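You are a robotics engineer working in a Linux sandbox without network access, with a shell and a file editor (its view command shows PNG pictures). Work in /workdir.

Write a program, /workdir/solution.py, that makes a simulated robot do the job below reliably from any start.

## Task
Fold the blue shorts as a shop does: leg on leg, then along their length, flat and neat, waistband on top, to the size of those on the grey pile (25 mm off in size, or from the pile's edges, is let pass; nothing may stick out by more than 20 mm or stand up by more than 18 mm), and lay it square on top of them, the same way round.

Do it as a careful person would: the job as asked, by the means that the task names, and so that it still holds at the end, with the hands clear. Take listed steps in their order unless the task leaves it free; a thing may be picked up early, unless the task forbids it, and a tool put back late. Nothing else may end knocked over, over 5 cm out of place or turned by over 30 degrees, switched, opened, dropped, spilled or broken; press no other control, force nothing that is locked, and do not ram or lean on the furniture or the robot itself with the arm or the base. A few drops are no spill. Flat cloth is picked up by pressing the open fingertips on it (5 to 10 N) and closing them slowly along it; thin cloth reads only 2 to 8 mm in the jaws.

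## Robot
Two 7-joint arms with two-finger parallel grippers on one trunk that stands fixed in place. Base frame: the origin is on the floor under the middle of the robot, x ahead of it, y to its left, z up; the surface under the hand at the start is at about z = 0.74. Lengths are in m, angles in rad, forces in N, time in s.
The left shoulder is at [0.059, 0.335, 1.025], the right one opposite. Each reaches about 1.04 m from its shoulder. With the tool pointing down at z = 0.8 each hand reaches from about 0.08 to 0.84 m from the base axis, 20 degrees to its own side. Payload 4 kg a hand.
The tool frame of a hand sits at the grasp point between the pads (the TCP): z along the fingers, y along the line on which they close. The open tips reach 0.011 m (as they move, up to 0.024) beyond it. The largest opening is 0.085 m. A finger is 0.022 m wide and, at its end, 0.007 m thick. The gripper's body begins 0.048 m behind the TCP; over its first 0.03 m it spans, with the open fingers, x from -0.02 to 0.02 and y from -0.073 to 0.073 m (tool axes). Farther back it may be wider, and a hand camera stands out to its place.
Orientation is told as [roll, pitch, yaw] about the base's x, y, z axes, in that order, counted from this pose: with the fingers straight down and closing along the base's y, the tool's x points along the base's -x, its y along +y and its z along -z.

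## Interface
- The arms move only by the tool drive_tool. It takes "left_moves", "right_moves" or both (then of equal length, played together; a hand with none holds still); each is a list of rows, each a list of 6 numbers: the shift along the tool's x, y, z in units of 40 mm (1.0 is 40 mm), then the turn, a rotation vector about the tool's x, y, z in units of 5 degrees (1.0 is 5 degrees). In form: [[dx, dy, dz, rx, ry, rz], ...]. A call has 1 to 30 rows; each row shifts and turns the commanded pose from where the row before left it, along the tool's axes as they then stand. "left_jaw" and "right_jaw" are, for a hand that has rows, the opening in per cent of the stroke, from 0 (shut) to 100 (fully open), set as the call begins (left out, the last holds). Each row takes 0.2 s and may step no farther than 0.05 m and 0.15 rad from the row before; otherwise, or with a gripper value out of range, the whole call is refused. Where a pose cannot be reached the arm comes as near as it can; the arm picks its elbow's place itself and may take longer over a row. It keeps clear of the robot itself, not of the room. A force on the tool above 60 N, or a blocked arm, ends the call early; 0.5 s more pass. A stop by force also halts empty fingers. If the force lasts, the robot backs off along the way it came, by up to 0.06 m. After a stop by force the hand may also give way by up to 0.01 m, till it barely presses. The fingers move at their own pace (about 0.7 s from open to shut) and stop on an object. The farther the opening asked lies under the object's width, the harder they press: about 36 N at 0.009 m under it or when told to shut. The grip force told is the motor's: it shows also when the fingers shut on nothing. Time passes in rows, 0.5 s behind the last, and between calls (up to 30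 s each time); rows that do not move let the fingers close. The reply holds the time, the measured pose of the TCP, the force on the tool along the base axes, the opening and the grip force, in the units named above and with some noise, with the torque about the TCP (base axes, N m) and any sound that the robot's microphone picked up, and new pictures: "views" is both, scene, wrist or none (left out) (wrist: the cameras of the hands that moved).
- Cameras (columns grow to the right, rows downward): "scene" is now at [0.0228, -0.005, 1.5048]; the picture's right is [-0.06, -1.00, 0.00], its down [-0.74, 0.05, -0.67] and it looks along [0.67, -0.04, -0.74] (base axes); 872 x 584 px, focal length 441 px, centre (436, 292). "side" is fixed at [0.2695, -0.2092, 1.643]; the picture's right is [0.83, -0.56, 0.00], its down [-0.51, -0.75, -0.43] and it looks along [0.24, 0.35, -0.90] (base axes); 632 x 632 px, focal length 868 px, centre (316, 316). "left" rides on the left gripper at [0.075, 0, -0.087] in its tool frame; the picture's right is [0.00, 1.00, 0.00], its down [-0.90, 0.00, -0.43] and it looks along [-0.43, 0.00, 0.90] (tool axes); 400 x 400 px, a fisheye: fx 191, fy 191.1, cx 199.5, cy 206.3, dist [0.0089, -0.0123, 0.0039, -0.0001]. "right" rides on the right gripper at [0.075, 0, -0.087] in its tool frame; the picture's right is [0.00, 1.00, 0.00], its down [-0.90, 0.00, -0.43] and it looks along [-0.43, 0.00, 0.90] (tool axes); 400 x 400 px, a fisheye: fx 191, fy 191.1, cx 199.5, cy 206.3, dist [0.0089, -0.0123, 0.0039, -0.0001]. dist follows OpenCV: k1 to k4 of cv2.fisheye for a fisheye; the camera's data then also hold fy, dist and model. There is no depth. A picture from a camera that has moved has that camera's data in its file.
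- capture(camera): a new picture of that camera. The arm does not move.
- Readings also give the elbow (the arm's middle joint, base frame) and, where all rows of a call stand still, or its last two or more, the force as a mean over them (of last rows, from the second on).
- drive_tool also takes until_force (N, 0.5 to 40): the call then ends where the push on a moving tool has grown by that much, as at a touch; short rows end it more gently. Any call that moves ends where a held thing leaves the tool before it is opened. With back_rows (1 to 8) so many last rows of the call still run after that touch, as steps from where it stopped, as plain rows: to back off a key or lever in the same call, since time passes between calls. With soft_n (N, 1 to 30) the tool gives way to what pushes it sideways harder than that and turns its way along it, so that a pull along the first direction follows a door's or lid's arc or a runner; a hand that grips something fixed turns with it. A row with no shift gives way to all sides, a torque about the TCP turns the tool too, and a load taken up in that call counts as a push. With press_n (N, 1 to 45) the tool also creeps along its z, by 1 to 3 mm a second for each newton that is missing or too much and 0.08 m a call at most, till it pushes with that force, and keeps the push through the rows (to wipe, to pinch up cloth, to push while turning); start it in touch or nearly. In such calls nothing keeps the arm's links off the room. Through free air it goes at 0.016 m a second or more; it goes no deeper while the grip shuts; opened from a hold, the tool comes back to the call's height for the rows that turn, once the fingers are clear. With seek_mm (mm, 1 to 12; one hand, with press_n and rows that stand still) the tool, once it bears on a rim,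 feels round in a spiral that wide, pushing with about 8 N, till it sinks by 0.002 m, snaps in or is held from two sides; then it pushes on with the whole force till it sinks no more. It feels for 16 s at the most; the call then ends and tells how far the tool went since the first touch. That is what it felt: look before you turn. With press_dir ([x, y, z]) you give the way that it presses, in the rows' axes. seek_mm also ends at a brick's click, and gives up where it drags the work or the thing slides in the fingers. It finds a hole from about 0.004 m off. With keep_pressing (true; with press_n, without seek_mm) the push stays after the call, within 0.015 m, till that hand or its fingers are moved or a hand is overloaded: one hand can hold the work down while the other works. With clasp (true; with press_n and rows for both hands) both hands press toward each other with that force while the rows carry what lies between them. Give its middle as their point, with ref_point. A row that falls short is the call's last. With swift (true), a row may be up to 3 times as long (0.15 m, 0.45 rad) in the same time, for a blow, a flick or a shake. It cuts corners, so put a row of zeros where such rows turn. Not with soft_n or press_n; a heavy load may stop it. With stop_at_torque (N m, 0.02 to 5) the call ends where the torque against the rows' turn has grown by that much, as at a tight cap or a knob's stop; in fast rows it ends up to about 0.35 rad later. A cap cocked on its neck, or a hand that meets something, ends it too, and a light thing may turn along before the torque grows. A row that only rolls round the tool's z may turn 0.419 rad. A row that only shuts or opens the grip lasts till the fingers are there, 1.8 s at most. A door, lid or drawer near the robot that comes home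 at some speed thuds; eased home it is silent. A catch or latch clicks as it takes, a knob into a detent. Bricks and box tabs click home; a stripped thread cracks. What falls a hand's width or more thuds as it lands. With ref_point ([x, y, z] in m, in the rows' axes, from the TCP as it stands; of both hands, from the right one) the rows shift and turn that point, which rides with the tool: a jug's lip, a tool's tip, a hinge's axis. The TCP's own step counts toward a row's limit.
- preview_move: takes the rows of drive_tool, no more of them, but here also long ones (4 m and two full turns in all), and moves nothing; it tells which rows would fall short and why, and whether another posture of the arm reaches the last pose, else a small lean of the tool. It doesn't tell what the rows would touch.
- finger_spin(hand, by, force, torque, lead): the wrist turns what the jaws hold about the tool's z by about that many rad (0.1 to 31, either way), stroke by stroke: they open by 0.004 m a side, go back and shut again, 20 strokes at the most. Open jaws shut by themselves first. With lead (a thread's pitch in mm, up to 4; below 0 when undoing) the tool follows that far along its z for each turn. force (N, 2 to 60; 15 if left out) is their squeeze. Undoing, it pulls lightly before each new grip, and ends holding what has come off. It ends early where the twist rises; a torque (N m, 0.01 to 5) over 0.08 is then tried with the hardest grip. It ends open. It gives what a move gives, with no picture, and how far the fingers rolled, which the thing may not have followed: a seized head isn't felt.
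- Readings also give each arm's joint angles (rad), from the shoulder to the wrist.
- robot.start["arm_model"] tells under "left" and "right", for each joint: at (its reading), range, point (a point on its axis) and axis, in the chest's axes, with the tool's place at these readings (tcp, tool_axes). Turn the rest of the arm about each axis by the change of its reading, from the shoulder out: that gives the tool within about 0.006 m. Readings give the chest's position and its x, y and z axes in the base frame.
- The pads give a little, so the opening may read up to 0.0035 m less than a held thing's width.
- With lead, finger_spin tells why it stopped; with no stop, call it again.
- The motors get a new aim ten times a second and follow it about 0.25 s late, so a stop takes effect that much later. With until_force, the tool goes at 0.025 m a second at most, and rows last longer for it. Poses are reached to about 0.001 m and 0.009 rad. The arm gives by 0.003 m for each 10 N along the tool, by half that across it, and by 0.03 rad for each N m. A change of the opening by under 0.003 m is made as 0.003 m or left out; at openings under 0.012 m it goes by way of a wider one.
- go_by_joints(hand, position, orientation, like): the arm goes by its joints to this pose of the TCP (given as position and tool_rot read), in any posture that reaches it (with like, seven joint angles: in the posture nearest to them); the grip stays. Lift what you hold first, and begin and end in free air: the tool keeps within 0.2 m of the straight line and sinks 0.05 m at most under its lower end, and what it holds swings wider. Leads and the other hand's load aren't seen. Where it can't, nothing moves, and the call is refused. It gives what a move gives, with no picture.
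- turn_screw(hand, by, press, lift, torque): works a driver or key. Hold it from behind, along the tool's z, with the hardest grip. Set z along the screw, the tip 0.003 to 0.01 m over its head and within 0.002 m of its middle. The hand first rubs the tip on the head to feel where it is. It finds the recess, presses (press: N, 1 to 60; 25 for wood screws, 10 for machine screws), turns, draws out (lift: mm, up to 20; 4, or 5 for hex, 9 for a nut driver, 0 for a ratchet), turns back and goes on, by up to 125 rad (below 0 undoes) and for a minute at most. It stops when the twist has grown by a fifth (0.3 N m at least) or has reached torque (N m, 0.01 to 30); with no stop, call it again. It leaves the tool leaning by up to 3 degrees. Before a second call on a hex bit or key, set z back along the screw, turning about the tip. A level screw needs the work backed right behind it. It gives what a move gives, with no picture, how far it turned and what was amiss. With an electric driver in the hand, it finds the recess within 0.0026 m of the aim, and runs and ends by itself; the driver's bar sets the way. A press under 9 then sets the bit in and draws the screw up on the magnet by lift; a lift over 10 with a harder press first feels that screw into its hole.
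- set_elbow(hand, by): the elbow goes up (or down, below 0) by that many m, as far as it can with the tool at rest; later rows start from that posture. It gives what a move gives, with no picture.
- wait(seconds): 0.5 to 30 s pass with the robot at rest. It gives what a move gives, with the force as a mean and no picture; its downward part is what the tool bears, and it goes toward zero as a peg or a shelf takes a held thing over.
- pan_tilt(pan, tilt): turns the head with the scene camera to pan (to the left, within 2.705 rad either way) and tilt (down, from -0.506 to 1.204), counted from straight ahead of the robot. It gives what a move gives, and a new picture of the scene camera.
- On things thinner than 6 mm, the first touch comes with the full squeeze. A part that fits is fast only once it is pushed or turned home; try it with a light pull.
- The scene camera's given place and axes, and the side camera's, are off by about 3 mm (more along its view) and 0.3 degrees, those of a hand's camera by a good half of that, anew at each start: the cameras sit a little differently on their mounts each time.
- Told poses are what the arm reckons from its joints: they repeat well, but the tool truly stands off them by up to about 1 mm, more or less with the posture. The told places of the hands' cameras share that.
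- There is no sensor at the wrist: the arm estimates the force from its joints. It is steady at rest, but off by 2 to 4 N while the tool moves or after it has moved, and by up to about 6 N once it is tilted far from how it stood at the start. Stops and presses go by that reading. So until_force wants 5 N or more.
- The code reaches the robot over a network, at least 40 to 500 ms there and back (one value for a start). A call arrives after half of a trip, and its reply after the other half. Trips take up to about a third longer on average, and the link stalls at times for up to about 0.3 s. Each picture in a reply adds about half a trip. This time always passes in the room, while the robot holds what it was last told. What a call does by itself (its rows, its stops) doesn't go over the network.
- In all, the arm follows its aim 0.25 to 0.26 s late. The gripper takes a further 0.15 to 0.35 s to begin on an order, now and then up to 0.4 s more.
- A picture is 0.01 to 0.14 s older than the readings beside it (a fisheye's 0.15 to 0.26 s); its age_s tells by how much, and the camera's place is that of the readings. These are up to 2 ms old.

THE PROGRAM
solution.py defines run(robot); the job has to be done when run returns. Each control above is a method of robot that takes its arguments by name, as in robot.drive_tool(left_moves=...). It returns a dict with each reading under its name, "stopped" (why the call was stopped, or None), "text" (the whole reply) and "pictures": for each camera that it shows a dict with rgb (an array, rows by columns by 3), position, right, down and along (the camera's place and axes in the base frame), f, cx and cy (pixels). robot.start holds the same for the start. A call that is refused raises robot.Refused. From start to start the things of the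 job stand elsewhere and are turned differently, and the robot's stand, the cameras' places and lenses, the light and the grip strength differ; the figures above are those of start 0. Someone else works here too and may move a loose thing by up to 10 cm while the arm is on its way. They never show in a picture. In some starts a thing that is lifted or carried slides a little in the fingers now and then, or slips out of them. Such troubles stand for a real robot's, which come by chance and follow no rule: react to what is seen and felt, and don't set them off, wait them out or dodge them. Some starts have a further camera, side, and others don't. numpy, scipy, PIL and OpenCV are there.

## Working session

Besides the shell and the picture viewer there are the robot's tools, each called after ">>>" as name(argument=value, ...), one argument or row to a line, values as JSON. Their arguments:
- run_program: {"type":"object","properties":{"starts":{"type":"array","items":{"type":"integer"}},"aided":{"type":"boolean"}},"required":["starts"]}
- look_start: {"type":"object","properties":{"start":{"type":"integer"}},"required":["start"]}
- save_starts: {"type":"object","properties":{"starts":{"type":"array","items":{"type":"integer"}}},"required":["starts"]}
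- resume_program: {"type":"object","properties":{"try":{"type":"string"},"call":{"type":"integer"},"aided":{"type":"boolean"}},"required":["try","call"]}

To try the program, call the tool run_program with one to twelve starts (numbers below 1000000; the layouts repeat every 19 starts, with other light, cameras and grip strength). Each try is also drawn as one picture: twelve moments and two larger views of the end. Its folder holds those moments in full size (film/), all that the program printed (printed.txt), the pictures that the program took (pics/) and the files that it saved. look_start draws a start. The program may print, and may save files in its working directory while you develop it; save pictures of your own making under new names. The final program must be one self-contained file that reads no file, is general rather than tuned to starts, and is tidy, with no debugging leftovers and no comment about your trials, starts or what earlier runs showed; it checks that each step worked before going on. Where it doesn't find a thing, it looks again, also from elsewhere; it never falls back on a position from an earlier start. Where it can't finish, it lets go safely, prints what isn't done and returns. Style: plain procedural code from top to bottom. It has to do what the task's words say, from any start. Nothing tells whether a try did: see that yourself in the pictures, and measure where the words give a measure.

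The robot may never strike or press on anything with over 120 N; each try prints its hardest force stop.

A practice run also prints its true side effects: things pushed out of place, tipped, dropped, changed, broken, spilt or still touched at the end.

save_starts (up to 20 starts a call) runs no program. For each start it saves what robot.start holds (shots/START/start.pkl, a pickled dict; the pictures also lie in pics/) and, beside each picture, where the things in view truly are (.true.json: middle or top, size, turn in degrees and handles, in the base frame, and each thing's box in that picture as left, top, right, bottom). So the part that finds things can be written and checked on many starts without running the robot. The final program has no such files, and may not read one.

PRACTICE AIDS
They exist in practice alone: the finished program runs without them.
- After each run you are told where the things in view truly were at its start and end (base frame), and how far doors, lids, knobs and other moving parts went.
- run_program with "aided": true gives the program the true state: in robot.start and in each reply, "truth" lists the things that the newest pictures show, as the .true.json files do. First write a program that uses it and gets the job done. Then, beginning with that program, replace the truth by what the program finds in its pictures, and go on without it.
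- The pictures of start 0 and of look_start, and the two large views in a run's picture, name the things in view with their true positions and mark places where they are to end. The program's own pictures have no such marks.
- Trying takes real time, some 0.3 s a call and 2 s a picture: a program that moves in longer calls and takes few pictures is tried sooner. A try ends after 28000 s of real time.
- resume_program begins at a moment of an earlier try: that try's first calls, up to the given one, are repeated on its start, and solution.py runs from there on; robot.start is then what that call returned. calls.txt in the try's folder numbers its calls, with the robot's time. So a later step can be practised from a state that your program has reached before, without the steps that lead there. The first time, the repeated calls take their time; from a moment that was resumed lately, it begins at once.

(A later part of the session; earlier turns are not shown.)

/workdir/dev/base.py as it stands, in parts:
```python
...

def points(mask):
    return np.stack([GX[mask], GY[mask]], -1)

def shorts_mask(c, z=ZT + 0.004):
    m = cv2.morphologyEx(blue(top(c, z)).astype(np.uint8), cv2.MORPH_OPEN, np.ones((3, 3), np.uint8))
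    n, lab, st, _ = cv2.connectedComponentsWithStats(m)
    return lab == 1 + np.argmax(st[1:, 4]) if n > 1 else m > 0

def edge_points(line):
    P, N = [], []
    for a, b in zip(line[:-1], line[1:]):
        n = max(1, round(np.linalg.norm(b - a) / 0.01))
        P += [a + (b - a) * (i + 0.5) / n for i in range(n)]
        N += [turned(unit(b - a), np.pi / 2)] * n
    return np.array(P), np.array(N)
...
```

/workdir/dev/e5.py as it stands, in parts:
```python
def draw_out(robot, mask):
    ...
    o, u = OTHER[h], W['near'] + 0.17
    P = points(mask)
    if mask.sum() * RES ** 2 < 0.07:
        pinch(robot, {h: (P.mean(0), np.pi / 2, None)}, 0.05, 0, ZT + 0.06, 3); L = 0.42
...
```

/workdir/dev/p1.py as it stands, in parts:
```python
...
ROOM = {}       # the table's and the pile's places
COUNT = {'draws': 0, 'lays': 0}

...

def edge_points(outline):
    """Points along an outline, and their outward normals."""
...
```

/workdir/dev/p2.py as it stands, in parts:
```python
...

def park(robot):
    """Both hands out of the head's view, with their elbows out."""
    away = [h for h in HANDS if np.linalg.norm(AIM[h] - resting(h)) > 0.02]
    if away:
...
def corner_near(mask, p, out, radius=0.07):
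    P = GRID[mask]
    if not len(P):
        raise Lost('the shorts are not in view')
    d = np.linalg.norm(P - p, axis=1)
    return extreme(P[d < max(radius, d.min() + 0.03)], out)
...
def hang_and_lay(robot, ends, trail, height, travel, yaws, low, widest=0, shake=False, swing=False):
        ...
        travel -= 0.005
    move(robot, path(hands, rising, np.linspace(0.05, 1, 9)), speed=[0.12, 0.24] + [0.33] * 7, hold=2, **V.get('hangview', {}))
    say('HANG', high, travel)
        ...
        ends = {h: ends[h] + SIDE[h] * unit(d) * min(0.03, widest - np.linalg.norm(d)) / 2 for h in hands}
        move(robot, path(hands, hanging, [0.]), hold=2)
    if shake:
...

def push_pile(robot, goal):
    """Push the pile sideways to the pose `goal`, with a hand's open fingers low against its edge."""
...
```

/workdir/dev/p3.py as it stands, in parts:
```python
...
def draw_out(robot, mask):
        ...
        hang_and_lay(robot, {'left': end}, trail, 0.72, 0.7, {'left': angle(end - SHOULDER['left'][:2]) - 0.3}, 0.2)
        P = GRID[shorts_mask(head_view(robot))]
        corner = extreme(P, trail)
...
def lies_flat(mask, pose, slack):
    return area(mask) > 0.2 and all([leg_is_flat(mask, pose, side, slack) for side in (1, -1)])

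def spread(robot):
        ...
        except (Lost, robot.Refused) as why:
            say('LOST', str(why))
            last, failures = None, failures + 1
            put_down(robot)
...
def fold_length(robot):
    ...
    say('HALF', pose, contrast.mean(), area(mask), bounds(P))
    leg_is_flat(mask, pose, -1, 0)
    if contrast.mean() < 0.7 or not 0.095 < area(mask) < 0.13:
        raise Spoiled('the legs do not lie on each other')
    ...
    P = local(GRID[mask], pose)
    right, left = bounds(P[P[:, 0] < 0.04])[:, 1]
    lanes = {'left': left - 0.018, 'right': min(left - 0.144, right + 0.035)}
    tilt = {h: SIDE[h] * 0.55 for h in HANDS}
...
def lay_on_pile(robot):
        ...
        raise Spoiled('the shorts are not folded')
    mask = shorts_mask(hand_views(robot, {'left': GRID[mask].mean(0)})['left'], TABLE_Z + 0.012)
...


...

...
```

View /workdir/dev/v.png

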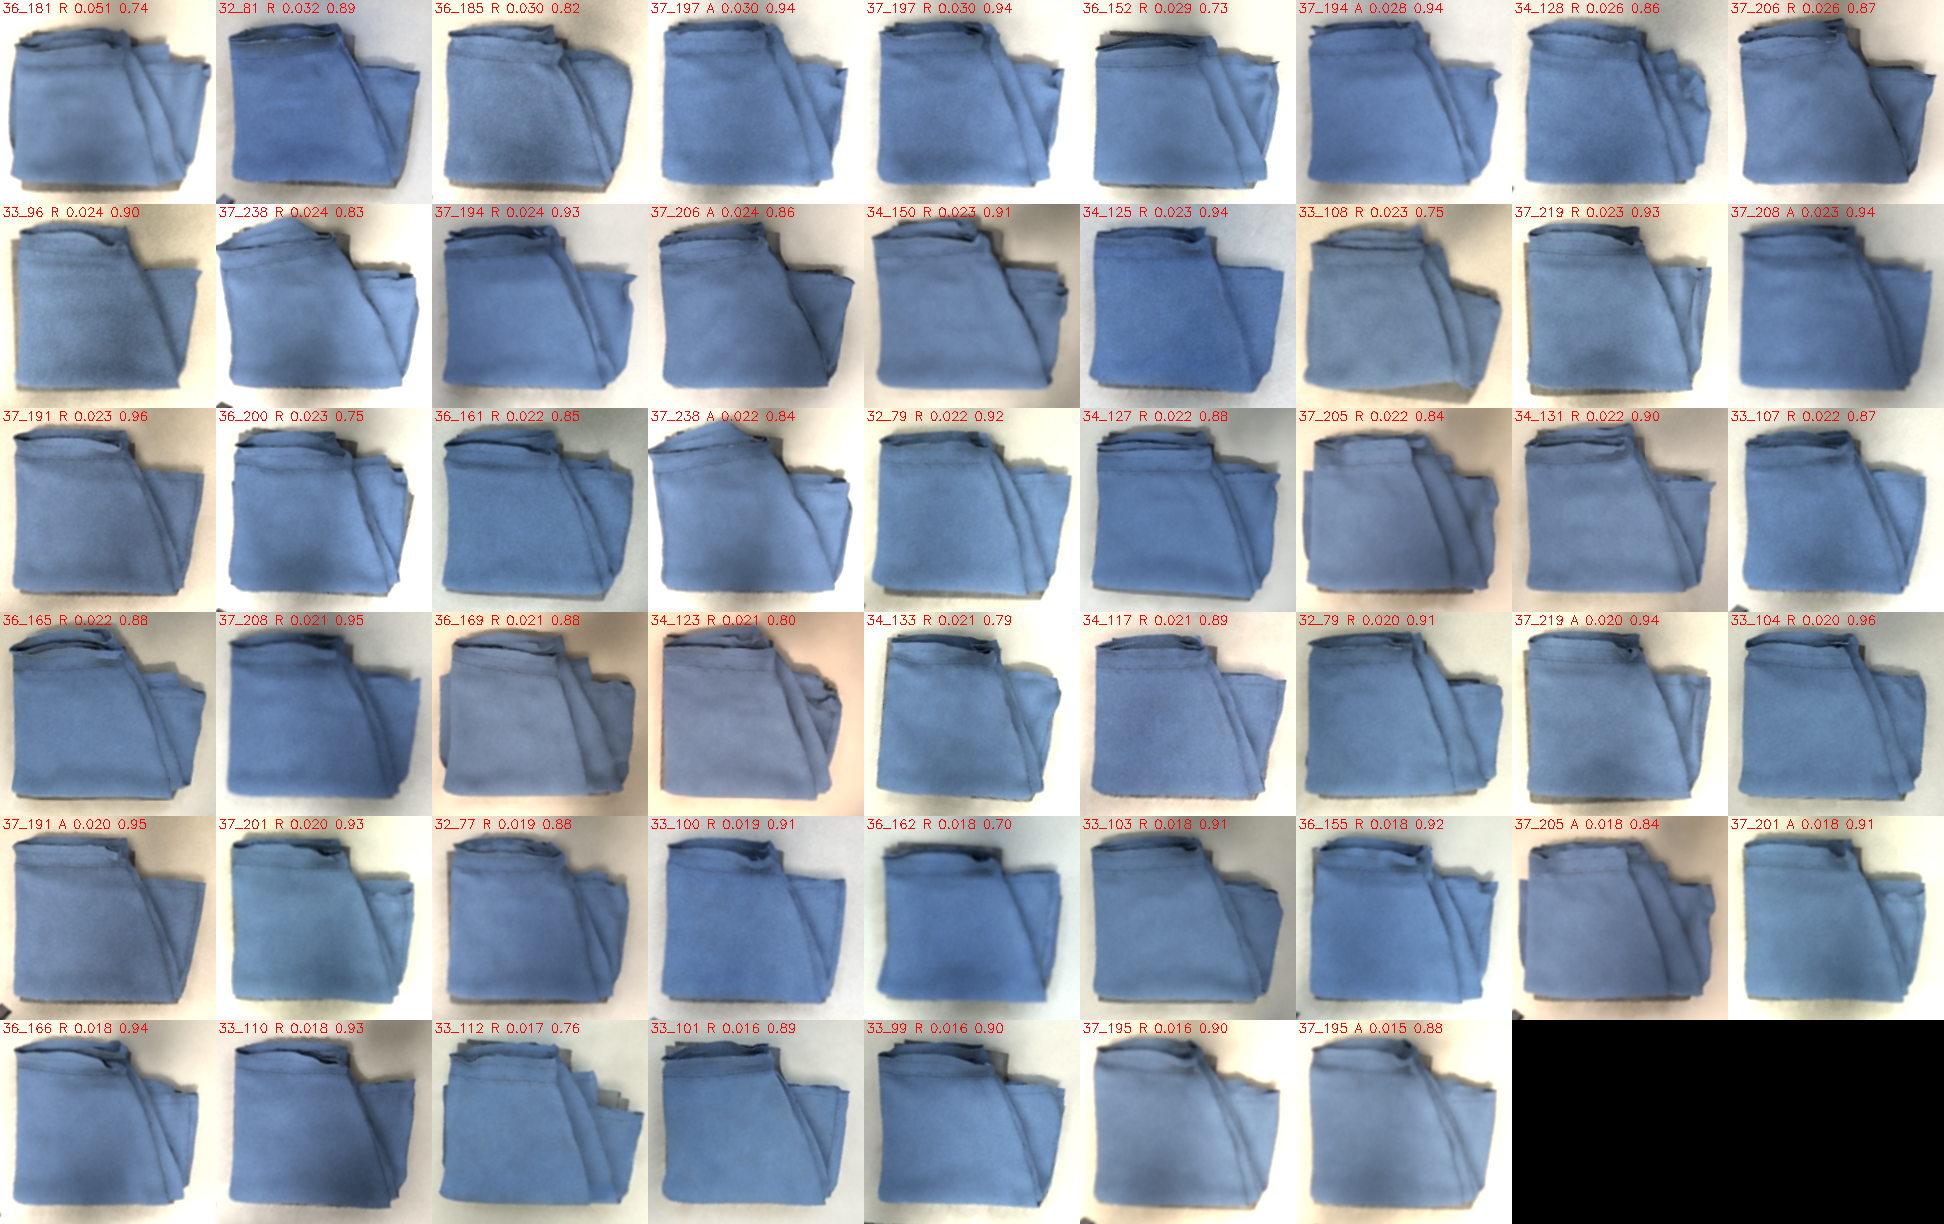

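```bash
cd /workdir/dev; for k in 1 2 3; do cp p$k.py old11_p$k.py; done; cat ed.py; cat > e11.py <<'E'
from ed import *
# ---- p1
sub('p1.py', '''def edge_points(outline):''', '''def points(mask):
    if not mask.any():
        raise Lost('the shorts are not in view')
    return GRID[mask]


def creases(c, pose, z):
    """How dark the creases on top of the folded shorts are; a corner that has flopped over shows as one."""
    grey = np.log(from_above(c, z).astype(np.float32).mean(2) + 8)
    dark = cv2.GaussianBlur(grey, (0, 0), 4) - cv2.GaussianBlur(grey, (0, 0), 1)
    return np.percentile(dark[(abs(local(GRID, pose) - [-0.02, 0.0625]) < [0.08, 0.0625]).all(2)], 98)


def edge_points(outline):''')
sub('p1.py', "COUNT = {'draws': 0, 'lays': 0}", "COUNT = {}      # how often the shorts were drawn out and laid")
# ---- p2
sub('p2.py', '''    P = GRID[mask]
    if not len(P):
        raise Lost('the shorts are not in view')
    d = np.linalg.norm(P - p, axis=1)''', '''    P = points(mask)
    d = np.linalg.norm(P - p, axis=1)''')
sub('p2.py', ", hold=2, **V.get('hangview', {}))", ", hold=2)")
sub('p2.py', '''    park(robot)
    head_view(robot)
    mask''', '''    park(robot)
    mask''')
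sub('p2.py', '''def push_pile(robot, goal):''', '''def pat(robot, spots, pose):
    """Press the fingertips briefly on each of these spots, which lie close together in the frame `pose` on the pile."""
    poses = [pinch_pose('right', p, PILE_Z + 0.008, pose[2], 0.014) for p in placed(np.array(spots), pose)]
    move(robot, {'right': [shifted(poses[0], 0.07), shifted(poses[0], 0.045)]}, speed=0.3, **jaws(['right'], 0.014))
    follow(robot, {'right': [shifted(q, dz) for q in poses for dz in (0.045, 0.014, 0., 0., 0.045)]}, swift=True)


def push_pile(robot, goal):''')
# ---- p3
sub('p3.py', "P = GRID[shorts_mask(head_view(robot))]", "P = points(shorts_mask(head_view(robot)))")
sub('p3.py', "all([leg_is_flat(mask, pose, side, slack) for side in (1, -1)])", "all(leg_is_flat(mask, pose, side, slack) for side in (1, -1))")
sub('p3.py', "    leg_is_flat(mask, pose, -1, 0)\n", "")
sub('p3.py', "            say('LOST', str(why))\n", "            print(f'Spreading has to go on afresh: {why}.')\n")
sub('p3.py', "    if contrast.mean() < 0.7 or not 0.095 < area(mask) < 0.13:", "    if contrast.mean() < 0.7 or not 0.095 < area(mask) < 0.13 or P[:, 0].min() > 0.015:")
sub('p3.py', '''    right, left = bounds(P[P[:, 0] < 0.04])[:, 1]
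    lanes = {'left': left - 0.018, 'right': min(left - 0.144, right + 0.035)}''', '''    left = bounds(P[P[:, 0] < 0.04])[1, 1]
    lanes = {'left': left - 0.018, 'right': left - 0.146}''')
sub('p3.py', '''    mask = shorts_mask(hand_views(robot, {'left': GRID[mask].mean(0)})['left'], TABLE_Z + 0.012)
    pose, contrast = fit(mask, FOLDED, ROOM['turn'], 25)
    low, high = bounds(local(GRID[mask], pose))''', '''    picture = hand_views(robot, {'left': GRID[mask].mean(0)})['left']
    mask = shorts_mask(picture, TABLE_Z + 0.012)
    pose, contrast = fit(mask, FOLDED, ROOM['turn'], 25)
    low, high = bounds(local(points(mask), pose))''')
sub('p3.py', '''    least, most = (0.72, 0.022) if STATE['t'] < LAST_RESTART else (0.65, 0.03)
    if contrast.mean() < least or abs(high - low - SIZE).max() > most:''', '''    least, most, darkest = (0.72, 0.022, 0.063) if STATE['t'] < LAST_RESTART else (0.65, 0.03, 0.12)
    if contrast.mean() < least or abs(high - low - SIZE).max() > most or creases(picture, pose, TABLE_Z + 0.012) > darkest:''')
sub('p3.py', '''    """Check the size, the place and the outline of the shorts on the pile."""''',
    '''    """Check the size, the place and the outline of the shorts on the pile. Gives their mask and their pose."""''')
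s = open('p3.py').read()
s = s[:s.index("        raise Spoiled('the shorts do not lie square on the pile')")] + '''        raise Spoiled('the shorts do not lie square on the pile')
    return mask, pose


def pat_down(robot):
    """Pat the folds, the waistband and the corners that were pinched flat."""
    mask, pose = inspect(robot)
    P = local(GRID[mask], pose)
    (spine, _), (band, seat) = bounds(P)
    end = bounds(P[P[:, 0] > min(band, 0.135) - 0.04])[0, 1]

    def behind_band(y, gap):
        return P[abs(P[:, 1] - y) < 0.015][:, 0].max(initial=0.1) - gap, y

    pat(robot, extreme(P, -0.9) + [(-0.012, 0.012), (-0.012, 0.04), (-0.04, 0.02)], pose)
    pat(robot, [(spine + 0.018, y) for y in np.linspace(-0.09, seat - 0.025, 6)], pose)
    pat(robot, [(x, seat - 0.02) for x in np.linspace(spine + 0.06, band - 0.065, 4)], pose)
    pat(robot, [behind_band(y, 0.025) for y in np.linspace(seat - 0.02, end + 0.065, 5)], pose)
    corner = np.array([behind_band(end + 0.03, 0.)[0], end])
    pat(robot, corner + [(-0.012, 0.038), (-0.04, 0.038), (-0.04, 0.01), (-0.012, 0.01)], pose)


# ---------------------------------------------------------------- the whole job

def attempt(step, robot):
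    """Run a step; gives what went wrong in it, or None. A picture that lacks the part sought ends in a ValueError or an IndexError."""
    try:
        step(robot)
    except (Lost, robot.Refused, ValueError, IndexError) as why:
        say('LOST', step.__name__, repr(why))
        print(f"The step '{step.__name__}' did not work: {why}.")
        return why
    return None


def run(robot):
    for store in (STATE, AIM, HELD, ROOM):
        store.clear()
    COUNT.update(draws=0, lays=0)
    note(robot.start)
    folding = [fold_legs, fold_length, lay_on_pile, pat_down, inspect]
    steps = [survey, make_room, spread, *folding, put_pile_back, park]
    done = failures = restarts = 0
    while done < len(steps):
        why = attempt(steps[done], robot)
        if why is None:
            done, failures = done + 1, 0
            continue
        attempt(put_down, robot)
        failures += 1
        if failures < 4 and not isinstance(why, (Spoiled, Hopeless)):
            continue
        if isinstance(why, Hopeless) or steps[done] not in folding or restarts > 7 or STATE['t'] > LAST_RESTART:
            attempt(put_pile_back, robot)
            attempt(park, robot)
            print(f"Not done, from the step '{steps[done].__name__}' on: {why}.")
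            say('END')
            return
        done, failures, restarts = steps.index(make_room), 0, restarts + 1
    print('The shorts lie folded on the pile.')
'''
open('p3.py', 'w').write(s)
E
python3 e11.py; cd ..; dev/mk.sh dry0.py; cd dev; time python3 t_dry.py 2>&1 | cut -c1-200
```

```text
def sub(f, a, b):
    f = '/workdir/dev/' + f
    s = open(f).read(); assert s.count(a) == 1, (f, a, s.count(a)); open(f, 'w').write(s.replace(a, b))
def between(f, a, b, new):
    f = '/workdir/dev/' + f
    s = open(f).read(); assert s.count(a) == 1, (a, s.count(a)); i = s.index(a); j = s.index(b, i)
    open(f, 'w').write(s[:i] + new + s[j:])
The shorts lie folded on the pile.
The shorts lie folded on the pile.
The shorts lie folded on the pile.
The shorts lie folded on the pile.
The shorts lie folded on the pile.
The step 'lay_on_pile' did not work: the shorts are not folded neatly.
The step 'lay_on_pile' did not work: the shorts are not folded neatly.
The step 'lay_on_pile' did not work: the shorts are not folded neatly.
The step 'lay_on_pile' did not work: the shorts are not folded neatly.
The step 'lay_on_pile' did not work: the shorts are not folded neatly.
The step 'lay_on_pile' did not work: the shorts are not folded neatly.
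The step 'lay_on_pile' did not work: the shorts are not folded neatly.
The step 'lay_on_pile' did not work: the shorts are not folded neatly.
The step 'lay_on_pile' did not work: the shorts are not folded neatly.
Not done, from the step 'lay_on_pile' on: the shorts are not folded neatly.
The step 'lay_on_pile' did not work: the shorts are not folded neatly.
The step 'lay_on_pile' did not work: the shorts are not folded neatly.
The step 'lay_on_pile' did not work: the shorts are not folded neatly.
The step 'lay_on_pile' did not work: the shorts are not folded neatly.
The step 'lay_on_pile' did not work: the shorts are not folded neatly.
The step 'lay_on_pile' did not work: the shorts are not folded neatly.
The step 'lay_on_pile' did not work: the shorts are not folded neatly.
The step 'lay_on_pile' did not work: the shorts are not folded neatly.
The step 'lay_on_pile' did not work: the shorts are not folded neatly.
Not done, from the step 'lay_on_pile' on: the shorts are not folded neatly.
The shorts lie folded on the pile.
The shorts lie folded on the pile.
The step 'lay_on_pile' did not work: the shorts are not folded neatly.
The step 'lay_on_pile' did not work: the shorts are not folded neatly.
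The step 'lay_on_pile' did not work: the shorts are not folded neatly.
The step 'lay_on_pile' did not work: the shorts are not folded neatly.
The step 'lay_on_pile' did not work: the shorts are not folded neatly.
The step 'lay_on_pile' did not work: the shorts are not folded neatly.
The step 'lay_on_pile' did not work: the shorts are not folded neatly.
The step 'lay_on_pile' did not work: the shorts are not folded neatly.
The step 'lay_on_pile' did not work: the shorts are not folded neatly.
Not done, from the step 'lay_on_pile' on: the shorts are not folded neatly.
The shorts lie folded on the pile.
The step 'lay_on_pile' did not work: the shorts are not folded neatly.
The step 'lay_on_pile' did not work: the shorts are not folded neatly.
The step 'lay_on_pile' did not work: the shorts are not folded neatly.
The step 'lay_on_pile' did not work: the shorts are not folded neatly.
The step 'lay_on_pile' did not work: the shorts are not folded neatly.
The step 'lay_on_pile' did not work: the shorts are not folded neatly.
The step 'lay_on_pile' did not work: the shorts are not folded neatly.
The step 'lay_on_pile' did not work: the shorts are not folded neatly.
The step 'lay_on_pile' did not work: the shorts are not folded neatly.
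Not done, from the step 'lay_on_pile' on: the shorts are not folded neatly.
The step 'lay_on_pile' did not work: the shorts are not folded neatly.
The step 'lay_on_pile' did not work: the shorts are not folded neatly.
The step 'lay_on_pile' did not work: the shorts are not folded neatly.
The step 'lay_on_pile' did not work: the shorts are not folded neatly.
The step 'lay_on_pile' did not work: the shorts are not folded neatly.
The step 'lay_on_pile' did not work: the shorts are not folded neatly.
The step 'lay_on_pile' did not work: the shorts are not folded neatly.
The step 'lay_on_pile' did not work: the shorts are not folded neatly.
The step 'lay_on_pile' did not work: the shorts are not folded neatly.
Not done, from the step 'lay_on_pile' on: the shorts are not folded neatly.
The step 'lay_on_pile' did not work: the shorts are not folded neatly.
The step 'lay_on_pile' did not work: the shorts are not folded neatly.
The step 'lay_on_pile' did not work: the shorts are not folded neatly.
The step 'lay_on_pile' did not work: the shorts are not folded neatly.
The step 'lay_on_pile' did not work: the shorts are not folded neatly.
The step 'lay_on_pile' did not work: the shorts are not folded neatly.
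The step 'lay_on_pile' did not work: the shorts are not folded neatly.
The step 'lay_on_pile' did not work: the shorts are not folded neatly.
The step 'lay_on_pile' did not work: the shorts are not folded neatly.
Not done, from the step 'lay_on_pile' on: the shorts are not folded neatly.
The step 'make_room' did not work: both hands do not reach enough of the table.
Not done, from the step 'make_room' on: both hands do not reach enough of the table.
The shorts lie folded on the pile.
The step 'lay_on_pile' did not work: the shorts are not folded neatly.
The step 'lay_on_pile' did not work: the shorts are not folded neatly.
The step 'lay_on_pile' did not work: the shorts are not folded neatly.
The step 'lay_on_pile' did not work: the shorts are not folded neatly.
The step 'lay_on_pile' did not work: the shorts are not folded neatly.
The step 'lay_on_pile' did not work: the shorts are not folded neatly.
The step 'lay_on_pile' did not work: the shorts are not folded neatly.
The step 'lay_on_pile' did not work: the shorts are not folded neatly.
The step 'lay_on_pile' did not work: the shorts are not folded neatly.
The step 'put_pile_back' did not work: the pile would not slide to its place.
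Not done, from the step 'lay_on_pile' on: the shorts are not folded neatly.
The shorts lie folded on the pile.
The shorts lie folded on the pile.
0 t=988 calls 536
    [42| 72.8|   1] hem -0.303 0.018 [0.824, -0.21, 0.773, 0.733, -0.522, 0.66]
    [54| 94.5|   2] drawn 0.0 0.013 0.862
    [60|108.6|   2] LOST lay_on_pile Spoiled('the shorts are not folded neatly')
    [101|181.9|   3] hem -0.303 0.018 [0.824, -0.21, 0.773, 0.733, -0.522, 0.66]
    [113|203.6|   3] drawn 0.0 0.013 0.862
    [119|217.7|   4] LOST lay_on_pile Spoiled('the shorts are not folded neatly')
    [160|291.2|   5] hem -0.303 0.018 [0.824, -0.21, 0.773, 0.733, -0.522, 0.66]
    [172|312.9|   5] drawn 0.0 0.013 0.862
    [178|327.0|   5] LOST lay_on_pile Spoiled('the shorts are not folded neatly')
    [219|400.7|   6] hem -0.303 0.018 [0.824, -0.21, 0.773, 0.733, -0.522, 0.66]
    [231|422.4|   7] drawn 0.0 0.013 0.862
    [237|436.5|   7] LOST lay_on_pile Spoiled('the shorts are not folded neatly')
    [278|509.8|   8] hem -0.303 0.018 [0.824, -0.21, 0.773, 0.733, -0.522, 0.66]
    [290|531.5|   8] drawn 0.0 0.013 0.862
    [296|545.6|   9] LOST lay_on_pile Spoiled('the shorts are not folded neatly')
    [337|619.1|  10] hem -0.303 0.018 [0.824, -0.21, 0.773, 0.733, -0.522, 0.66]
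    [349|640.8|  10] drawn 0.0 0.013 0.862
    [355|654.9|  10] LOST lay_on_pile Spoiled('the shorts are not folded neatly')
    [396|728.6|  12] hem -0.303 0.018 [0.824, -0.21, 0.773, 0.733, -0.522, 0.66]
    [408|750.3|  12] drawn 0.0 0.013 0.862
    [414|764.4|  12] LOST lay_on_pile Spoiled('the shorts are not folded neatly')
    [455|837.7|  13] hem -0.303 0.018 [0.824, -0.21, 0.773, 0.733, -0.522, 0.66]
    [467|859.4|  13] drawn 0.0 0.013 0.862
    [473|873.5|  14] LOST lay_on_pile Spoiled('the shorts are not folded neatly')
    [514|947.0|  15] hem -0.303 0.018 [0.824, -0.21, 0.773, 0.733, -0.522, 0.66]
    [526|968.7|  15] drawn 0.0 0.013 0.862
    [532|982.8|  16] LOST lay_on_pile Spoiled('the shorts are not folded neatly')
    [536|988.2|  16] END
1 t=988 calls 536
    [42| 72.6|   1] hem -0.305 0.018 [0.826, -0.204, 0.773, 0.736, -0.517, 0.671]
    [54| 94.5|   2] drawn 0.0 0.018 0.863
    [60|108.6|   2] LOST lay_on_pile Spoiled('the shorts are not folded neatly')
    [101|182.1|   3] hem -0.305 0.018 [0.826, -0.204, 0.773, 0.736, -0.517, 0.671]
    [113|204.0|   3] drawn 0.0 0.018 0.863
    [119|218.1|   4] LOST lay_on_pile Spoiled('the shorts are not folded neatly')
    [160|291.2|   5] hem -0.305 0.018 [0.826, -0.204, 0.773, 0.736, -0.517, 0.671]
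    [172|313.1|   5] drawn 0.0 0.018 0.863
    [178|327.2|   5] LOST lay_on_pile Spoiled('the shorts are not folded neatly')
    [219|400.5|   7] hem -0.305 0.018 [0.826, -0.204, 0.773, 0.736, -0.517, 0.671]
    [231|422.4|   7] drawn 0.0 0.018 0.863
    [237|436.5|   7] LOST lay_on_pile Spoiled('the shorts are not folded neatly')
    [278|510.0|   8] hem -0.305 0.018 [0.826, -0.204, 0.773, 0.736, -0.517, 0.671]
    [290|531.9|   9] drawn 0.0 0.018 0.863
    [296|546.0|   9] LOST lay_on_pile Spoiled('the shorts are not folded neatly')
    [337|619.1|  10] hem -0.305 0.018 [0.826, -0.204, 0.773, 0.736, -0.517, 0.671]
    [349|641.0|  10] drawn 0.0 0.018 0.863
    [355|655.1|  11] LOST lay_on_pile Spoiled('the shorts are not folded neatly')
    [396|728.4|  12] hem -0.305 0.018 [0.826, -0.204, 0.773, 0.736, -0.517, 0.671]
    [408|750.3|  12] drawn 0.0 0.018 0.863
    [414|764.4|  13] LOST lay_on_pile Spoiled('the shorts are not folded neatly')
    [455|837.9|  14] hem -0.305 0.018 [0.826, -0.204, 0.773, 0.736, -0.517, 0.671]
    [467|859.8|  14] drawn 0.0 0.018 0.863
    [473|873.9|  14] LOST lay_on_pile Spoiled('the shorts are not folded neatly')
    [514|947.0|  15] hem -0.305 0.018 [0.826, -0.204, 0.773, 0.736, -0.517, 0.671]
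    [526|968.9|  16] drawn 0.0 0.018 0.863
    [532|983.0|  16] LOST lay_on_pile Spoiled('the shorts are not folded neatly')
    [536|988.4|  16] END
2 t=10 calls 9
    [5|  6.3|   0] LOST make_room Hopeless('both hands do not reach enough of the table')
    [9| 10.5|   0] END
3 t=207 calls 99
    [42| 73.0|   1] hem -0.304 0.032 [0.824, -0.261, 0.783, 0.875, -0.682, 0.671]
    [54| 94.7|   2] drawn 0.0 0.018 0.868
    [61|110.6|   2] PUSH right [0.596, -0.747, -0.262] [0.586, -0.561, 0.368] [0.54, -0.897, 0.764, 0.189, -0.019, -1.928] [0.631, -0.715, 0.758, 0.035, 0.095, -1.298]
    [65|122.4|   2] GOAL [0.586, -0.561, 0.368] 0.19
    [92|189.8|   3] PUSH right [0.586, -0.561, 0.368] [0.596, -0.747, -0.262] [0.543, -0.394, 0.759, 0.198, -0.513, -1.203] [0.66, -0.586, 0.759, -0.142, -0.531, -1.833]
    [98|205.8|   3] BACK [-0.0, 0.0] -0.001 0.996 0.075
4 t=176 calls 88
    [42| 72.6|   1] hem -0.305 0.018 [0.826, -0.204, 0.773, 0.736, -0.517, 0.671]
    [54| 94.5|   2] drawn 0.0 0.018 0.863
    [61|110.0|   2] GOAL [0.419, -0.483, -0.017] 0.19
5 t=198 calls 98
    [42| 73.2|   1] hem -0.303 0.019 [0.831, -0.227, 0.771, 0.825, -0.6, 0.671]
    [54| 95.1|   2] drawn 0.0 0.023 0.864
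    [61|111.0|   2] PUSH right [0.607, -0.554, 0.14] [0.6, -0.519, 0.26] [0.616, -0.715, 0.757, 0.018, 0.133, -1.527] [0.628, -0.677, 0.756, -0.024, 0.148, -1.407]
    [65|119.8|   2] GOAL [0.6, -0.519, 0.26] 0.19
    [92|186.0|   3] PUSH right [0.6, -0.519, 0.26] [0.607, -0.554, 0.14] [0.575, -0.348, 0.759, 0.141, -0.532, -1.311] [0.603, -0.381, 0.759, 0.077, -0.545, -1.431]
    [97|196.8|   3] BACK [0.0, -0.0] 0.001 0.995 0.075
6 t=177 calls 88
    [42| 73.2|   1] hem -0.304 0.018 [0.828, -0.221, 0.772, 0.778, -0.562, 0.683]
    [54| 94.9|   2] drawn 0.0 0.033 0.859
    [61|110.6|   2] GOAL [0.514, -0.535, 0.349] 0.19
7 t=176 calls 88
    [42| 72.8|   1] hem -0.305 0.018 [0.826, -0.204, 0.773, 0.736, -0.517, 0.671]
    [54| 94.7|   2] drawn 0.0 0.018 0.863
    [61|110.2|   2] GOAL [0.465, -0.498, -0.14] 0.19
8 t=989 calls 536
    [42| 72.6|   1] hem -0.303 0.018 [0.82, -0.166, 0.776, 0.627, -0.412, 0.66]
    [54| 94.5|   2] drawn 0.0 0.013 0.878
       CLOSE 0.130 {'l': [0.9, 0.15, 0.87], 'r': [0.9, -0.04, 0.87]} ('Lcam0', 'Rcam0', [0.48, -0.43, -0.76], [0.55, 0.45, -0.71])
    [60|108.6|   2] LOST lay_on_pile Spoiled('the shorts are not folded neatly')
    [101|182.1|   3] hem -0.303 0.018 [0.82, -0.166, 0.776, 0.627, -0.412, 0.66]
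    [113|204.0|   3] drawn 0.0 0.013 0.878
       CLOSE 0.130 {'l': [0.9, 0.15, 0.87], 'r': [0.9, -0.04, 0.87]} ('Lcam0', 'Rcam0', [0.48, -0.43, -0.76], [0.55, 0.45, -0.71])
    [119|218.1|   4] LOST lay_on_pile Spoiled('the shorts are not folded neatly')
    [160|291.4|   5] hem -0.303 0.018 [0.82, -0.166, 0.776, 0.627, -0.412, 0.66]
    [172|313.3|   5] drawn 0.0 0.013 0.878
       CLOSE 0.130 {'l': [0.9, 0.15, 0.87], 'r': [0.9, -0.04, 0.87]} ('Lcam0', 'Rcam0', [0.48, -0.43, -0.76], [0.55, 0.45, -0.71])
    [178|327.4|   5] LOST lay_on_pile Spoiled('the shorts are not folded neatly')
    [219|400.7|   6] hem -0.303 0.018 [0.82, -0.166, 0.776, 0.627, -0.412, 0.66]
    [231|422.6|   7] drawn 0.0 0.013 0.878
       CLOSE 0.130 {'l': [0.9, 0.15, 0.87], 'r': [0.9, -0.04, 0.87]} ('Lcam0', 'Rcam0', [0.48, -0.43, -0.76], [0.55, 0.45, -0.71])
    [237|436.7|   7] LOST lay_on_pile Spoiled('the shorts are not folded neatly')
    [278|510.2|   8] hem -0.303 0.018 [0.82, -0.166, 0.776, 0.627, -0.412, 0.66]
    [290|532.1|   8] drawn 0.0 0.013 0.878
       CLOSE 0.130 {'l': [0.9, 0.15, 0.87], 'r': [0.9, -0.04, 0.87]} ('Lcam0', 'Rcam0', [0.48, -0.43, -0.76], [0.55, 0.45, -0.71])
    [296|546.2|   9] LOST lay_on_pile Spoiled('the shorts are not folded neatly')
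    [337|619.5|  10] hem -0.303 0.018 [0.82, -0.166, 0.776, 0.627, -0.412, 0.66]
    [349|641.4|  10] drawn 0.0 0.013 0.878
       CLOSE 0.130 {'l': [0.9, 0.15, 0.87], 'r': [0.9, -0.04, 0.87]} ('Lcam0', 'Rcam0', [0.48, -0.43, -0.76], [0.55, 0.45, -0.71])
    [355|655.5|  10] LOST lay_on_pile Spoiled('the shorts are not folded neatly')
    [396|728.8|  11] hem -0.303 0.018 [0.82, -0.166, 0.776, 0.627, -0.412, 0.66]
    [408|750.7|  12] drawn 0.0 0.013 0.878
       CLOSE 0.130 {'l': [0.9, 0.15, 0.87], 'r': [0.9, -0.04, 0.87]} ('Lcam0', 'Rcam0', [0.48, -0.43, -0.76], [0.55, 0.45, -0.71])
    [414|764.8|  12] LOST lay_on_pile Spoiled('the shorts are not folded neatly')
    [455|838.3|  13] hem -0.303 0.018 [0.82, -0.166, 0.776, 0.627, -0.412, 0.66]
    [467|860.2|  13] drawn 0.0 0.013 0.878
       CLOSE 0.130 {'l': [0.9, 0.15, 0.87], 'r': [0.9, -0.04, 0.87]} ('Lcam0', 'Rcam0', [0.48, -0.43, -0.76], [0.55, 0.45, -0.71])
    [473|874.3|  14] LOST lay_on_pile Spoiled('the shorts are not folded neatly')
    [514|947.6|  15] hem -0.303 0.018 [0.82, -0.166, 0.776, 0.627, -0.412, 0.66]
    [526|969.5|  15] drawn 0.0 0.013 0.878
       CLOSE 0.130 {'l': [0.9, 0.15, 0.87], 'r': [0.9, -0.04, 0.87]} ('Lcam0', 'Rcam0', [0.48, -0.43, -0.76], [0.55, 0.45, -0.71])
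    [532|983.6|  15] LOST lay_on_pile Spoiled('the shorts are not folded neatly')
    [536|989.0|  15] END
9 t=1029 calls 552
    [7| 10.1|   0] PUSH left [0.598, -0.185, 0.192] [0.614, -0.345, 0.009] [0.585, -0.013, 0.759, 0.105, -0.54, -1.379] [0.633, -0.173, 0.759, 0.005, -0.55, -1.562]
    [13| 24.3|   0] BACK [0.0, 0.0] 0.0 0.32 0.045
    [51| 92.8|   2] hem -0.305 0.018 [0.821, -0.123, 0.777, 0.566, -0.34, 0.681]
       CLOSE 0.132 {'l': [0.82, -0.12, 0.78], 'r': [0.39, -0.01, 0.78]} ('Lupper7', 'Rfore11', [0.29, 0.05, -0.96], [0.16, 0.2, -0.97])
    [63|114.7|   2] drawn 0.0 0.028 0.896
    [69|129.0|   2] LOST lay_on_pile Spoiled('the shorts are not folded neatly')
    [110|202.9|   3] hem -0.305 0.018 [0.821, -0.123, 0.777, 0.566, -0.34, 0.681]
       CLOSE 0.132 {'l': [0.82, -0.12, 0.78], 'r': [0.39, -0.01, 0.78]} ('Lupper7', 'Rfore11', [0.29, 0.05, -0.96], [0.16, 0.2, -0.97])
    [122|224.8|   4] drawn 0.0 0.028 0.896
    [128|239.1|   4] LOST lay_on_pile Spoiled('the shorts are not folded neatly')
    [169|312.2|   5] hem -0.305 0.018 [0.821, -0.123, 0.777, 0.566, -0.34, 0.681]
       CLOSE 0.132 {'l': [0.82, -0.12, 0.78], 'r': [0.39, -0.01, 0.78]} ('Lupper7', 'Rfore11', [0.29, 0.05, -0.96], [0.16, 0.2, -0.97])
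    [181|334.1|   5] drawn 0.0 0.028 0.896
    [187|348.4|   5] LOST lay_on_pile Spoiled('the shorts are not folded neatly')
    [228|422.1|   7] hem -0.305 0.018 [0.821, -0.123, 0.777, 0.566, -0.34, 0.681]
       CLOSE 0.132 {'l': [0.82, -0.12, 0.78], 'r': [0.39, -0.01, 0.78]} ('Lupper7', 'Rfore11', [0.29, 0.05, -0.96], [0.16, 0.2, -0.97])
    [240|444.0|   7] drawn 0.0 0.028 0.896
    [246|458.3|   7] LOST lay_on_pile Spoiled('the shorts are not folded neatly')
    [287|532.2|   8] hem -0.305 0.018 [0.821, -0.123, 0.777, 0.566, -0.34, 0.681]
       CLOSE 0.132 {'l': [0.82, -0.12, 0.78], 'r': [0.39, -0.01, 0.78]} ('Lupper7', 'Rfore11', [0.29, 0.05, -0.96], [0.16, 0.2, -0.97])
    [299|554.1|   8] drawn 0.0 0.028 0.896
    [305|568.4|   9] LOST lay_on_pile Spoiled('the shorts are not folded neatly')
    [346|641.5|  10] hem -0.305 0.018 [0.821, -0.123, 0.777, 0.566, -0.34, 0.681]
       CLOSE 0.132 {'l': [0.82, -0.12, 0.78], 'r': [0.39, -0.01, 0.78]} ('Lupper7', 'Rfore11', [0.29, 0.05, -0.96], [0.16, 0.2, -0.97])
    [358|663.4|  10] drawn 0.0 0.028 0.896
    [364|677.7|  11] LOST lay_on_pile Spoiled('the shorts are not folded neatly')
    [405|751.6|  12] hem -0.305 0.018 [0.821, -0.123, 0.777, 0.566, -0.34, 0.681]
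       CLOSE 0.132 {'l': [0.82, -0.12, 0.78], 'r': [0.39, -0.01, 0.78]} ('Lupper7', 'Rfore11', [0.29, 0.05, -0.96], [0.16, 0.2, -0.97])
    [417|773.5|  12] drawn 0.0 0.028 0.896
    [423|787.8|  12] LOST lay_on_pile Spoiled('the shorts are not folded neatly')
    [464|861.7|  13] hem -0.305 0.018 [0.821, -0.123, 0.777, 0.566, -0.34, 0.681]
       CLOSE 0.132 {'l': [0.82, -0.12, 0.78], 'r': [0.39, -0.01, 0.78]} ('Lupper7', 'Rfore11', [0.29, 0.05, -0.96], [0.16, 0.2, -0.97])
    [476|883.6|  14] drawn 0.0 0.028 0.896
    [482|897.9|  14] LOST lay_on_pile Spoiled('the shorts are not folded neatly')
    [523|971.0|  15] hem -0.305 0.018 [0.821, -0.123, 0.777, 0.566, -0.34, 0.681]
       CLOSE 0.132 {'l': [0.82, -0.12, 0.78], 'r': [0.39, -0.01, 0.78]} ('Lupper7', 'Rfore11', [0.29, 0.05, -0.96], [0.16, 0.2, -0.97])
    [535|992.9|  15] drawn 0.0 0.028 0.896
    [541|1007.2|  16] LOST lay_on_pile Spoiled('the shorts are not folded neatly')
    [545|1012.6|  16] PUSH right [0.614, -0.345, 0.009] [0.598, -0.185, 0.192] [0.602, -0.509, 0.759, 0.048, 0.548, 1.484] [0.616, -0.349, 0.759, -0.053, 0.547, 1.667]
    [551|1027.0|  16] BACK [0.0, 0.0] 0.0 0.996 0.075
    [552|1028.8|  16] END
10 t=208 calls 98
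    [42| 75.0|   1] hem -0.303 0.048 [0.922, -0.169, 0.797, 1.01, -0.59, 0.44]
    [54| 97.1|   1] drawn 0.051 0.023 0.981
    [61|113.8|   2] PUSH right [0.721, -0.601, -0.105] [0.698, -0.451, 0.405] [0.689, -0.758, 0.767, 0.254, -0.003, -1.771] [0.747, -0.603, 0.764, 0.178, 0.056, -1.261]
    [65|125.0|   2] GOAL [0.698, -0.451, 0.405] 0.19
    [92|192.0|   3] PUSH right [0.698, -0.451, 0.405] [0.721, -0.601, -0.105] [0.649, -0.286, 0.759, 0.217, -0.505, -1.166] [0.758, -0.432, 0.763, 0.032, -0.56, -1.676]
    [97|206.2|   3] BACK [-0.0, -0.0] -0.003 0.995 0.074
11 t=203 calls 98
    [42| 73.2|   1] hem -0.303 0.018 [0.84, -0.19, 0.772, 0.772, -0.519, 0.671]
    [54| 95.1|   1] drawn 0.0 0.023 0.884
    [61|111.0|   2] PUSH right [0.658, -0.611, -0.14] [0.647, -0.478, 0.31] [0.622, -0.767, 0.761, 0.13, 0.073, -1.806] [0.682, -0.634, 0.759, 0.049, 0.108, -1.356]
    [65|121.6|   2] GOAL [0.647, -0.478, 0.31] 0.19
    [92|188.2|   3] PUSH right [0.647, -0.478, 0.31] [0.658, -0.611, -0.14] [0.613, -0.308, 0.759, 0.168, -0.524, -1.26] [0.702, -0.444, 0.759, -0.077, -0.545, -1.71]
    [97|201.8|   3] BACK [0.0, 0.0] 0.0 0.996 0.075
12 t=206 calls 98
    [42| 74.2|   1] hem -0.303 0.019 [0.839, -0.217, 0.772, 0.833, -0.589, 0.671]
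    [54| 96.1|   2] drawn 0.0 0.023 0.873
    [61|112.2|   2] PUSH right [0.648, -0.619, -0.297] [0.652, -0.459, 0.243] [0.588, -0.768, 0.758, 0.081, 0.12, -1.963] [0.678, -0.618, 0.758, 0.033, 0.124, -1.423]
    [65|123.6|   2] GOAL [0.652, -0.459, 0.243] 0.19
    [92|190.0|   3] PUSH right [0.652, -0.459, 0.243] [0.648, -0.619, -0.297] [0.63, -0.288, 0.759, 0.132, -0.534, -1.328] [0.717, -0.461, 0.76, -0.131, -0.532, -1.868]
    [97|204.6|   3] BACK [0.0, 0.0] 0.001 0.996 0.075
13 t=1065 calls 563
    [7| 10.5|   0] PUSH left [0.653, -0.095, 0.105] [0.666, -0.35, 0.0] [0.655, 0.078, 0.759, 0.057, -0.547, -1.466] [0.686, -0.178, 0.761, 0.046, -0.588, -1.571]
    [13| 26.3|   0] BACK [0.0, 0.0] 0.0 0.349 0.047
    [51| 94.8|   2] hem -0.305 0.018 [0.818, -0.131, 0.777, 0.588, -0.361, 0.671]
    [63|116.7|   2] drawn 0.0 0.018 0.891
    [69|131.0|   2] LOST lay_on_pile Spoiled('the shorts are not folded neatly')
    [110|205.1|   3] hem -0.305 0.018 [0.818, -0.131, 0.777, 0.588, -0.361, 0.671]
    [122|227.0|   4] drawn 0.0 0.018 0.891
    [128|241.3|   4] LOST lay_on_pile Spoiled('the shorts are not folded neatly')
    [169|314.6|   5] hem -0.305 0.018 [0.818, -0.131, 0.777, 0.588, -0.361, 0.671]
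    [181|336.5|   5] drawn 0.0 0.018 0.891
    [187|350.8|   6] LOST lay_on_pile Spoiled('the shorts are not folded neatly')
    [228|424.5|   7] hem -0.305 0.018 [0.818, -0.131, 0.777, 0.588, -0.361, 0.671]
    [240|446.4|   7] drawn 0.0 0.018 0.891
    [246|460.7|   7] LOST lay_on_pile Spoiled('the shorts are not folded neatly')
    [287|534.8|   8] hem -0.305 0.018 [0.818, -0.131, 0.777, 0.588, -0.361, 0.671]
    [299|556.7|   9] drawn 0.0 0.018 0.891
    [305|571.0|   9] LOST lay_on_pile Spoiled('the shorts are not folded neatly')
    [346|644.3|  10] hem -0.305 0.018 [0.818, -0.131, 0.777, 0.588, -0.361, 0.671]
    [358|666.2|  10] drawn 0.0 0.018 0.891
    [364|680.5|  11] LOST lay_on_pile Spoiled('the shorts are not folded neatly')
    [405|754.2|  12] hem -0.305 0.018 [0.818, -0.131, 0.777, 0.588, -0.361, 0.671]
    [417|776.1|  12] drawn 0.0 0.018 0.891
    [423|790.4|  12] LOST lay_on_pile Spoiled('the shorts are not folded neatly')
    [464|864.5|  13] hem -0.305 0.018 [0.818, -0.131, 0.777, 0.588, -0.361, 0.671]
    [476|886.4|  14] drawn 0.0 0.018 0.891
    [482|900.7|  14] LOST lay_on_pile Spoiled('the shorts are not folded neatly')
    [523|974.0|  15] hem -0.305 0.018 [0.818, -0.131, 0.777, 0.588, -0.361, 0.671]
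    [535|995.9|  15] drawn 0.0 0.018 0.891
    [541|1010.2|  16] LOST lay_on_pile Spoiled('the shorts are not folded neatly')
    [545|1015.6|  16] PUSH right [0.666, -0.35, 0.0] [0.653, -0.095, 0.105] [0.653, -0.514, 0.759, 0.053, 0.547, 1.475] [0.657, -0.26, 0.759, -0.005, 0.55, 1.58]
    [550|1030.4|  16] BACK [0.162, 0.09] -0.11 0.996 0.075
    [551|1032.4|  16] PUSH left [0.804, 0.011, -0.005] [0.653, -0.095, 0.105] [0.823, 0.182, 0.769, 0.223, -0.494, -1.576] [0.655, 0.078, 0.759, 0.057, -0.547, -1.466]
    [556|1046.6|  16] BACK [0.162, 0.09] -0.11 0.996 0.075
    [557|1048.6|  16] PUSH left [0.804, 0.011, -0.005] [0.653, -0.095, 0.105] [0.823, 0.182, 0.769, 0.223, -0.494, -1.576] [0.655, 0.078, 0.759, 0.057, -0.547, -1.466]
    [562|1062.8|  16] BACK [0.162, 0.09] -0.11 0.996 0.075
    [562|1062.8|  16] LOST put_pile_back Lost('the pile would not slide to its place')
    [563|1064.8|  16] END
14 t=180 calls 88
    [42| 73.6|   1] hem -0.304 0.018 [0.866, -0.162, 0.772, 0.817, -0.504, 0.592]
    [54| 95.9|   2] drawn 0.0 0.018 0.928
    [61|112.4|   2] GOAL [0.699, -0.47, 0.419] 0.19
15 t=987 calls 536
    [42| 72.4|   1] hem -0.305 0.018 [0.826, -0.204, 0.773, 0.736, -0.517, 0.671]
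    [54| 94.3|   2] drawn 0.0 0.018 0.863
    [60|108.4|   2] LOST lay_on_pile Spoiled('the shorts are not folded neatly')
    [101|181.9|   3] hem -0.305 0.018 [0.826, -0.204, 0.773, 0.736, -0.517, 0.671]
    [113|203.8|   3] drawn 0.0 0.018 0.863
    [119|217.9|   3] LOST lay_on_pile Spoiled('the shorts are not folded neatly')
    [160|290.8|   4] hem -0.305 0.018 [0.826, -0.204, 0.773, 0.736, -0.517, 0.671]
    [172|312.7|   5] drawn 0.0 0.018 0.863
    [178|326.8|   5] LOST lay_on_pile Spoiled('the shorts are not folded neatly')
    [219|399.9|   6] hem -0.305 0.018 [0.826, -0.204, 0.773, 0.736, -0.517, 0.671]
    [231|421.8|   6] drawn 0.0 0.018 0.863
    [237|435.9|   6] LOST lay_on_pile Spoiled('the shorts are not folded neatly')
    [278|509.4|   8] hem -0.305 0.018 [0.826, -0.204, 0.773, 0.736, -0.517, 0.671]
    [290|531.3|   8] drawn 0.0 0.018 0.863
    [296|545.4|   8] LOST lay_on_pile Spoiled('the shorts are not folded neatly')
    [337|618.3|   9] hem -0.305 0.018 [0.826, -0.204, 0.773, 0.736, -0.517, 0.671]
    [349|640.2|   9] drawn 0.0 0.018 0.863
    [355|654.3|  10] LOST lay_on_pile Spoiled('the shorts are not folded neatly')
    [396|727.4|  11] hem -0.305 0.018 [0.826, -0.204, 0.773, 0.736, -0.517, 0.671]
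    [408|749.3|  11] drawn 0.0 0.018 0.863
    [414|763.4|  11] LOST lay_on_pile Spoiled('the shorts are not folded neatly')
    [455|836.9|  12] hem -0.305 0.018 [0.826, -0.204, 0.773, 0.736, -0.517, 0.671]
    [467|858.8|  13] drawn 0.0 0.018 0.863
    [473|872.9|  13] LOST lay_on_pile Spoiled('the shorts are not folded neatly')
    [514|945.8|  14] hem -0.305 0.018 [0.826, -0.204, 0.773, 0.736, -0.517, 0.671]
    [526|967.7|  14] drawn 0.0 0.018 0.863
    [532|981.8|  15] LOST lay_on_pile Spoiled('the shorts are not folded neatly')
    [536|987.2|  15] END
16 t=202 calls 98
    [42| 72.4|   1] hem -0.305 0.018 [0.826, -0.204, 0.773, 0.736, -0.517, 0.671]
    [54| 94.3|   1] drawn 0.0 0.018 0.863
    [61|110.0|   2] PUSH right [0.656, -0.542, -0.192] [0.657, -0.435, 0.168] [0.612, -0.697, 0.756, 0.043, 0.144, -1.859] [0.671, -0.595, 0.756, -0.011, 0.15, -1.499]
    [65|120.4|   2] GOAL [0.657, -0.435, 0.168] 0.19
    [92|186.6|   3] PUSH right [0.657, -0.435, 0.168] [0.656, -0.542, -0.192] [0.648, -0.262, 0.759, 0.092, -0.542, -1.403] [0.708, -0.377, 0.759, -0.105, -0.54, -1.763]
    [97|200.2|   3] BACK [0.001, -0.0] -0.001 0.996 0.074
17 t=1032 calls 552
    [7| 10.1|   0] PUSH left [0.485, -0.107, -0.384] [0.438, -0.35, 0.0] [0.568, 0.045, 0.759, -0.206, -0.51, -1.955] [0.458, -0.178, 0.759, 0.0, -0.55, -1.571]
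    [13| 25.7|   0] BACK [0.0, 0.0] 0.0 0.35 0.047
    [51| 94.0|   1] hem -0.305 0.018 [0.818, -0.131, 0.777, 0.588, -0.361, 0.671]
    [63|115.9|   1] drawn 0.0 0.018 0.891
    [69|130.2|   2] LOST lay_on_pile Spoiled('the shorts are not folded neatly')
    [110|204.3|   3] hem -0.305 0.018 [0.818, -0.131, 0.777, 0.588, -0.361, 0.671]
    [122|226.2|   3] drawn 0.0 0.018 0.891
    [128|240.5|   3] LOST lay_on_pile Spoiled('the shorts are not folded neatly')
    [169|313.8|   4] hem -0.305 0.018 [0.818, -0.131, 0.777, 0.588, -0.361, 0.671]
    [181|335.7|   4] drawn 0.0 0.018 0.891
    [187|350.0|   4] LOST lay_on_pile Spoiled('the shorts are not folded neatly')
    [228|423.9|   5] hem -0.305 0.018 [0.818, -0.131, 0.777, 0.588, -0.361, 0.671]
    [240|445.8|   6] drawn 0.0 0.018 0.891
    [246|460.1|   6] LOST lay_on_pile Spoiled('the shorts are not folded neatly')
    [287|534.2|   7] hem -0.305 0.018 [0.818, -0.131, 0.777, 0.588, -0.361, 0.671]
    [299|556.1|   7] drawn 0.0 0.018 0.891
    [305|570.4|   7] LOST lay_on_pile Spoiled('the shorts are not folded neatly')
    [346|643.7|   8] hem -0.305 0.018 [0.818, -0.131, 0.777, 0.588, -0.361, 0.671]
    [358|665.6|   8] drawn 0.0 0.018 0.891
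    [364|679.9|   9] LOST lay_on_pile Spoiled('the shorts are not folded neatly')
    [405|753.8|  10] hem -0.305 0.018 [0.818, -0.131, 0.777, 0.588, -0.361, 0.671]
    [417|775.7|  10] drawn 0.0 0.018 0.891
    [423|790.0|  10] LOST lay_on_pile Spoiled('the shorts are not folded neatly')
    [464|864.1|  11] hem -0.305 0.018 [0.818, -0.131, 0.777, 0.588, -0.361, 0.671]
    [476|886.0|  12] drawn 0.0 0.018 0.891
    [482|900.3|  12] LOST lay_on_pile Spoiled('the shorts are not folded neatly')
    [523|973.6|  13] hem -0.305 0.018 [0.818, -0.131, 0.777, 0.588, -0.361, 0.671]
    [535|995.5|  13] drawn 0.0 0.018 0.891
    [541|1009.8|  13] LOST lay_on_pile Spoiled('the shorts are not folded neatly')
    [545|1015.2|  13] PUSH right [0.438, -0.35, 0.0] [0.485, -0.107, -0.384] [0.424, -0.514, 0.759, 0.053, 0.547, 1.475] [0.411, -0.254, 0.76, 0.225, 0.481, 1.091]
    [551|1030.6|  14] BACK [0.0, 0.0] 0.0 0.996 0.075
    [552|1032.4|  14] END
18 t=177 calls 88
    [42| 73.0|   1] hem -0.303 0.018 [0.836, -0.188, 0.773, 0.747, -0.502, 0.679]
    [54| 94.9|   1] drawn 0.0 0.033 0.878
    [61|110.8|   2] GOAL [0.628, -0.442, 0.0] 0.19
real	1m21.708s
user	2m12.843s
sys	0m3.361s
```

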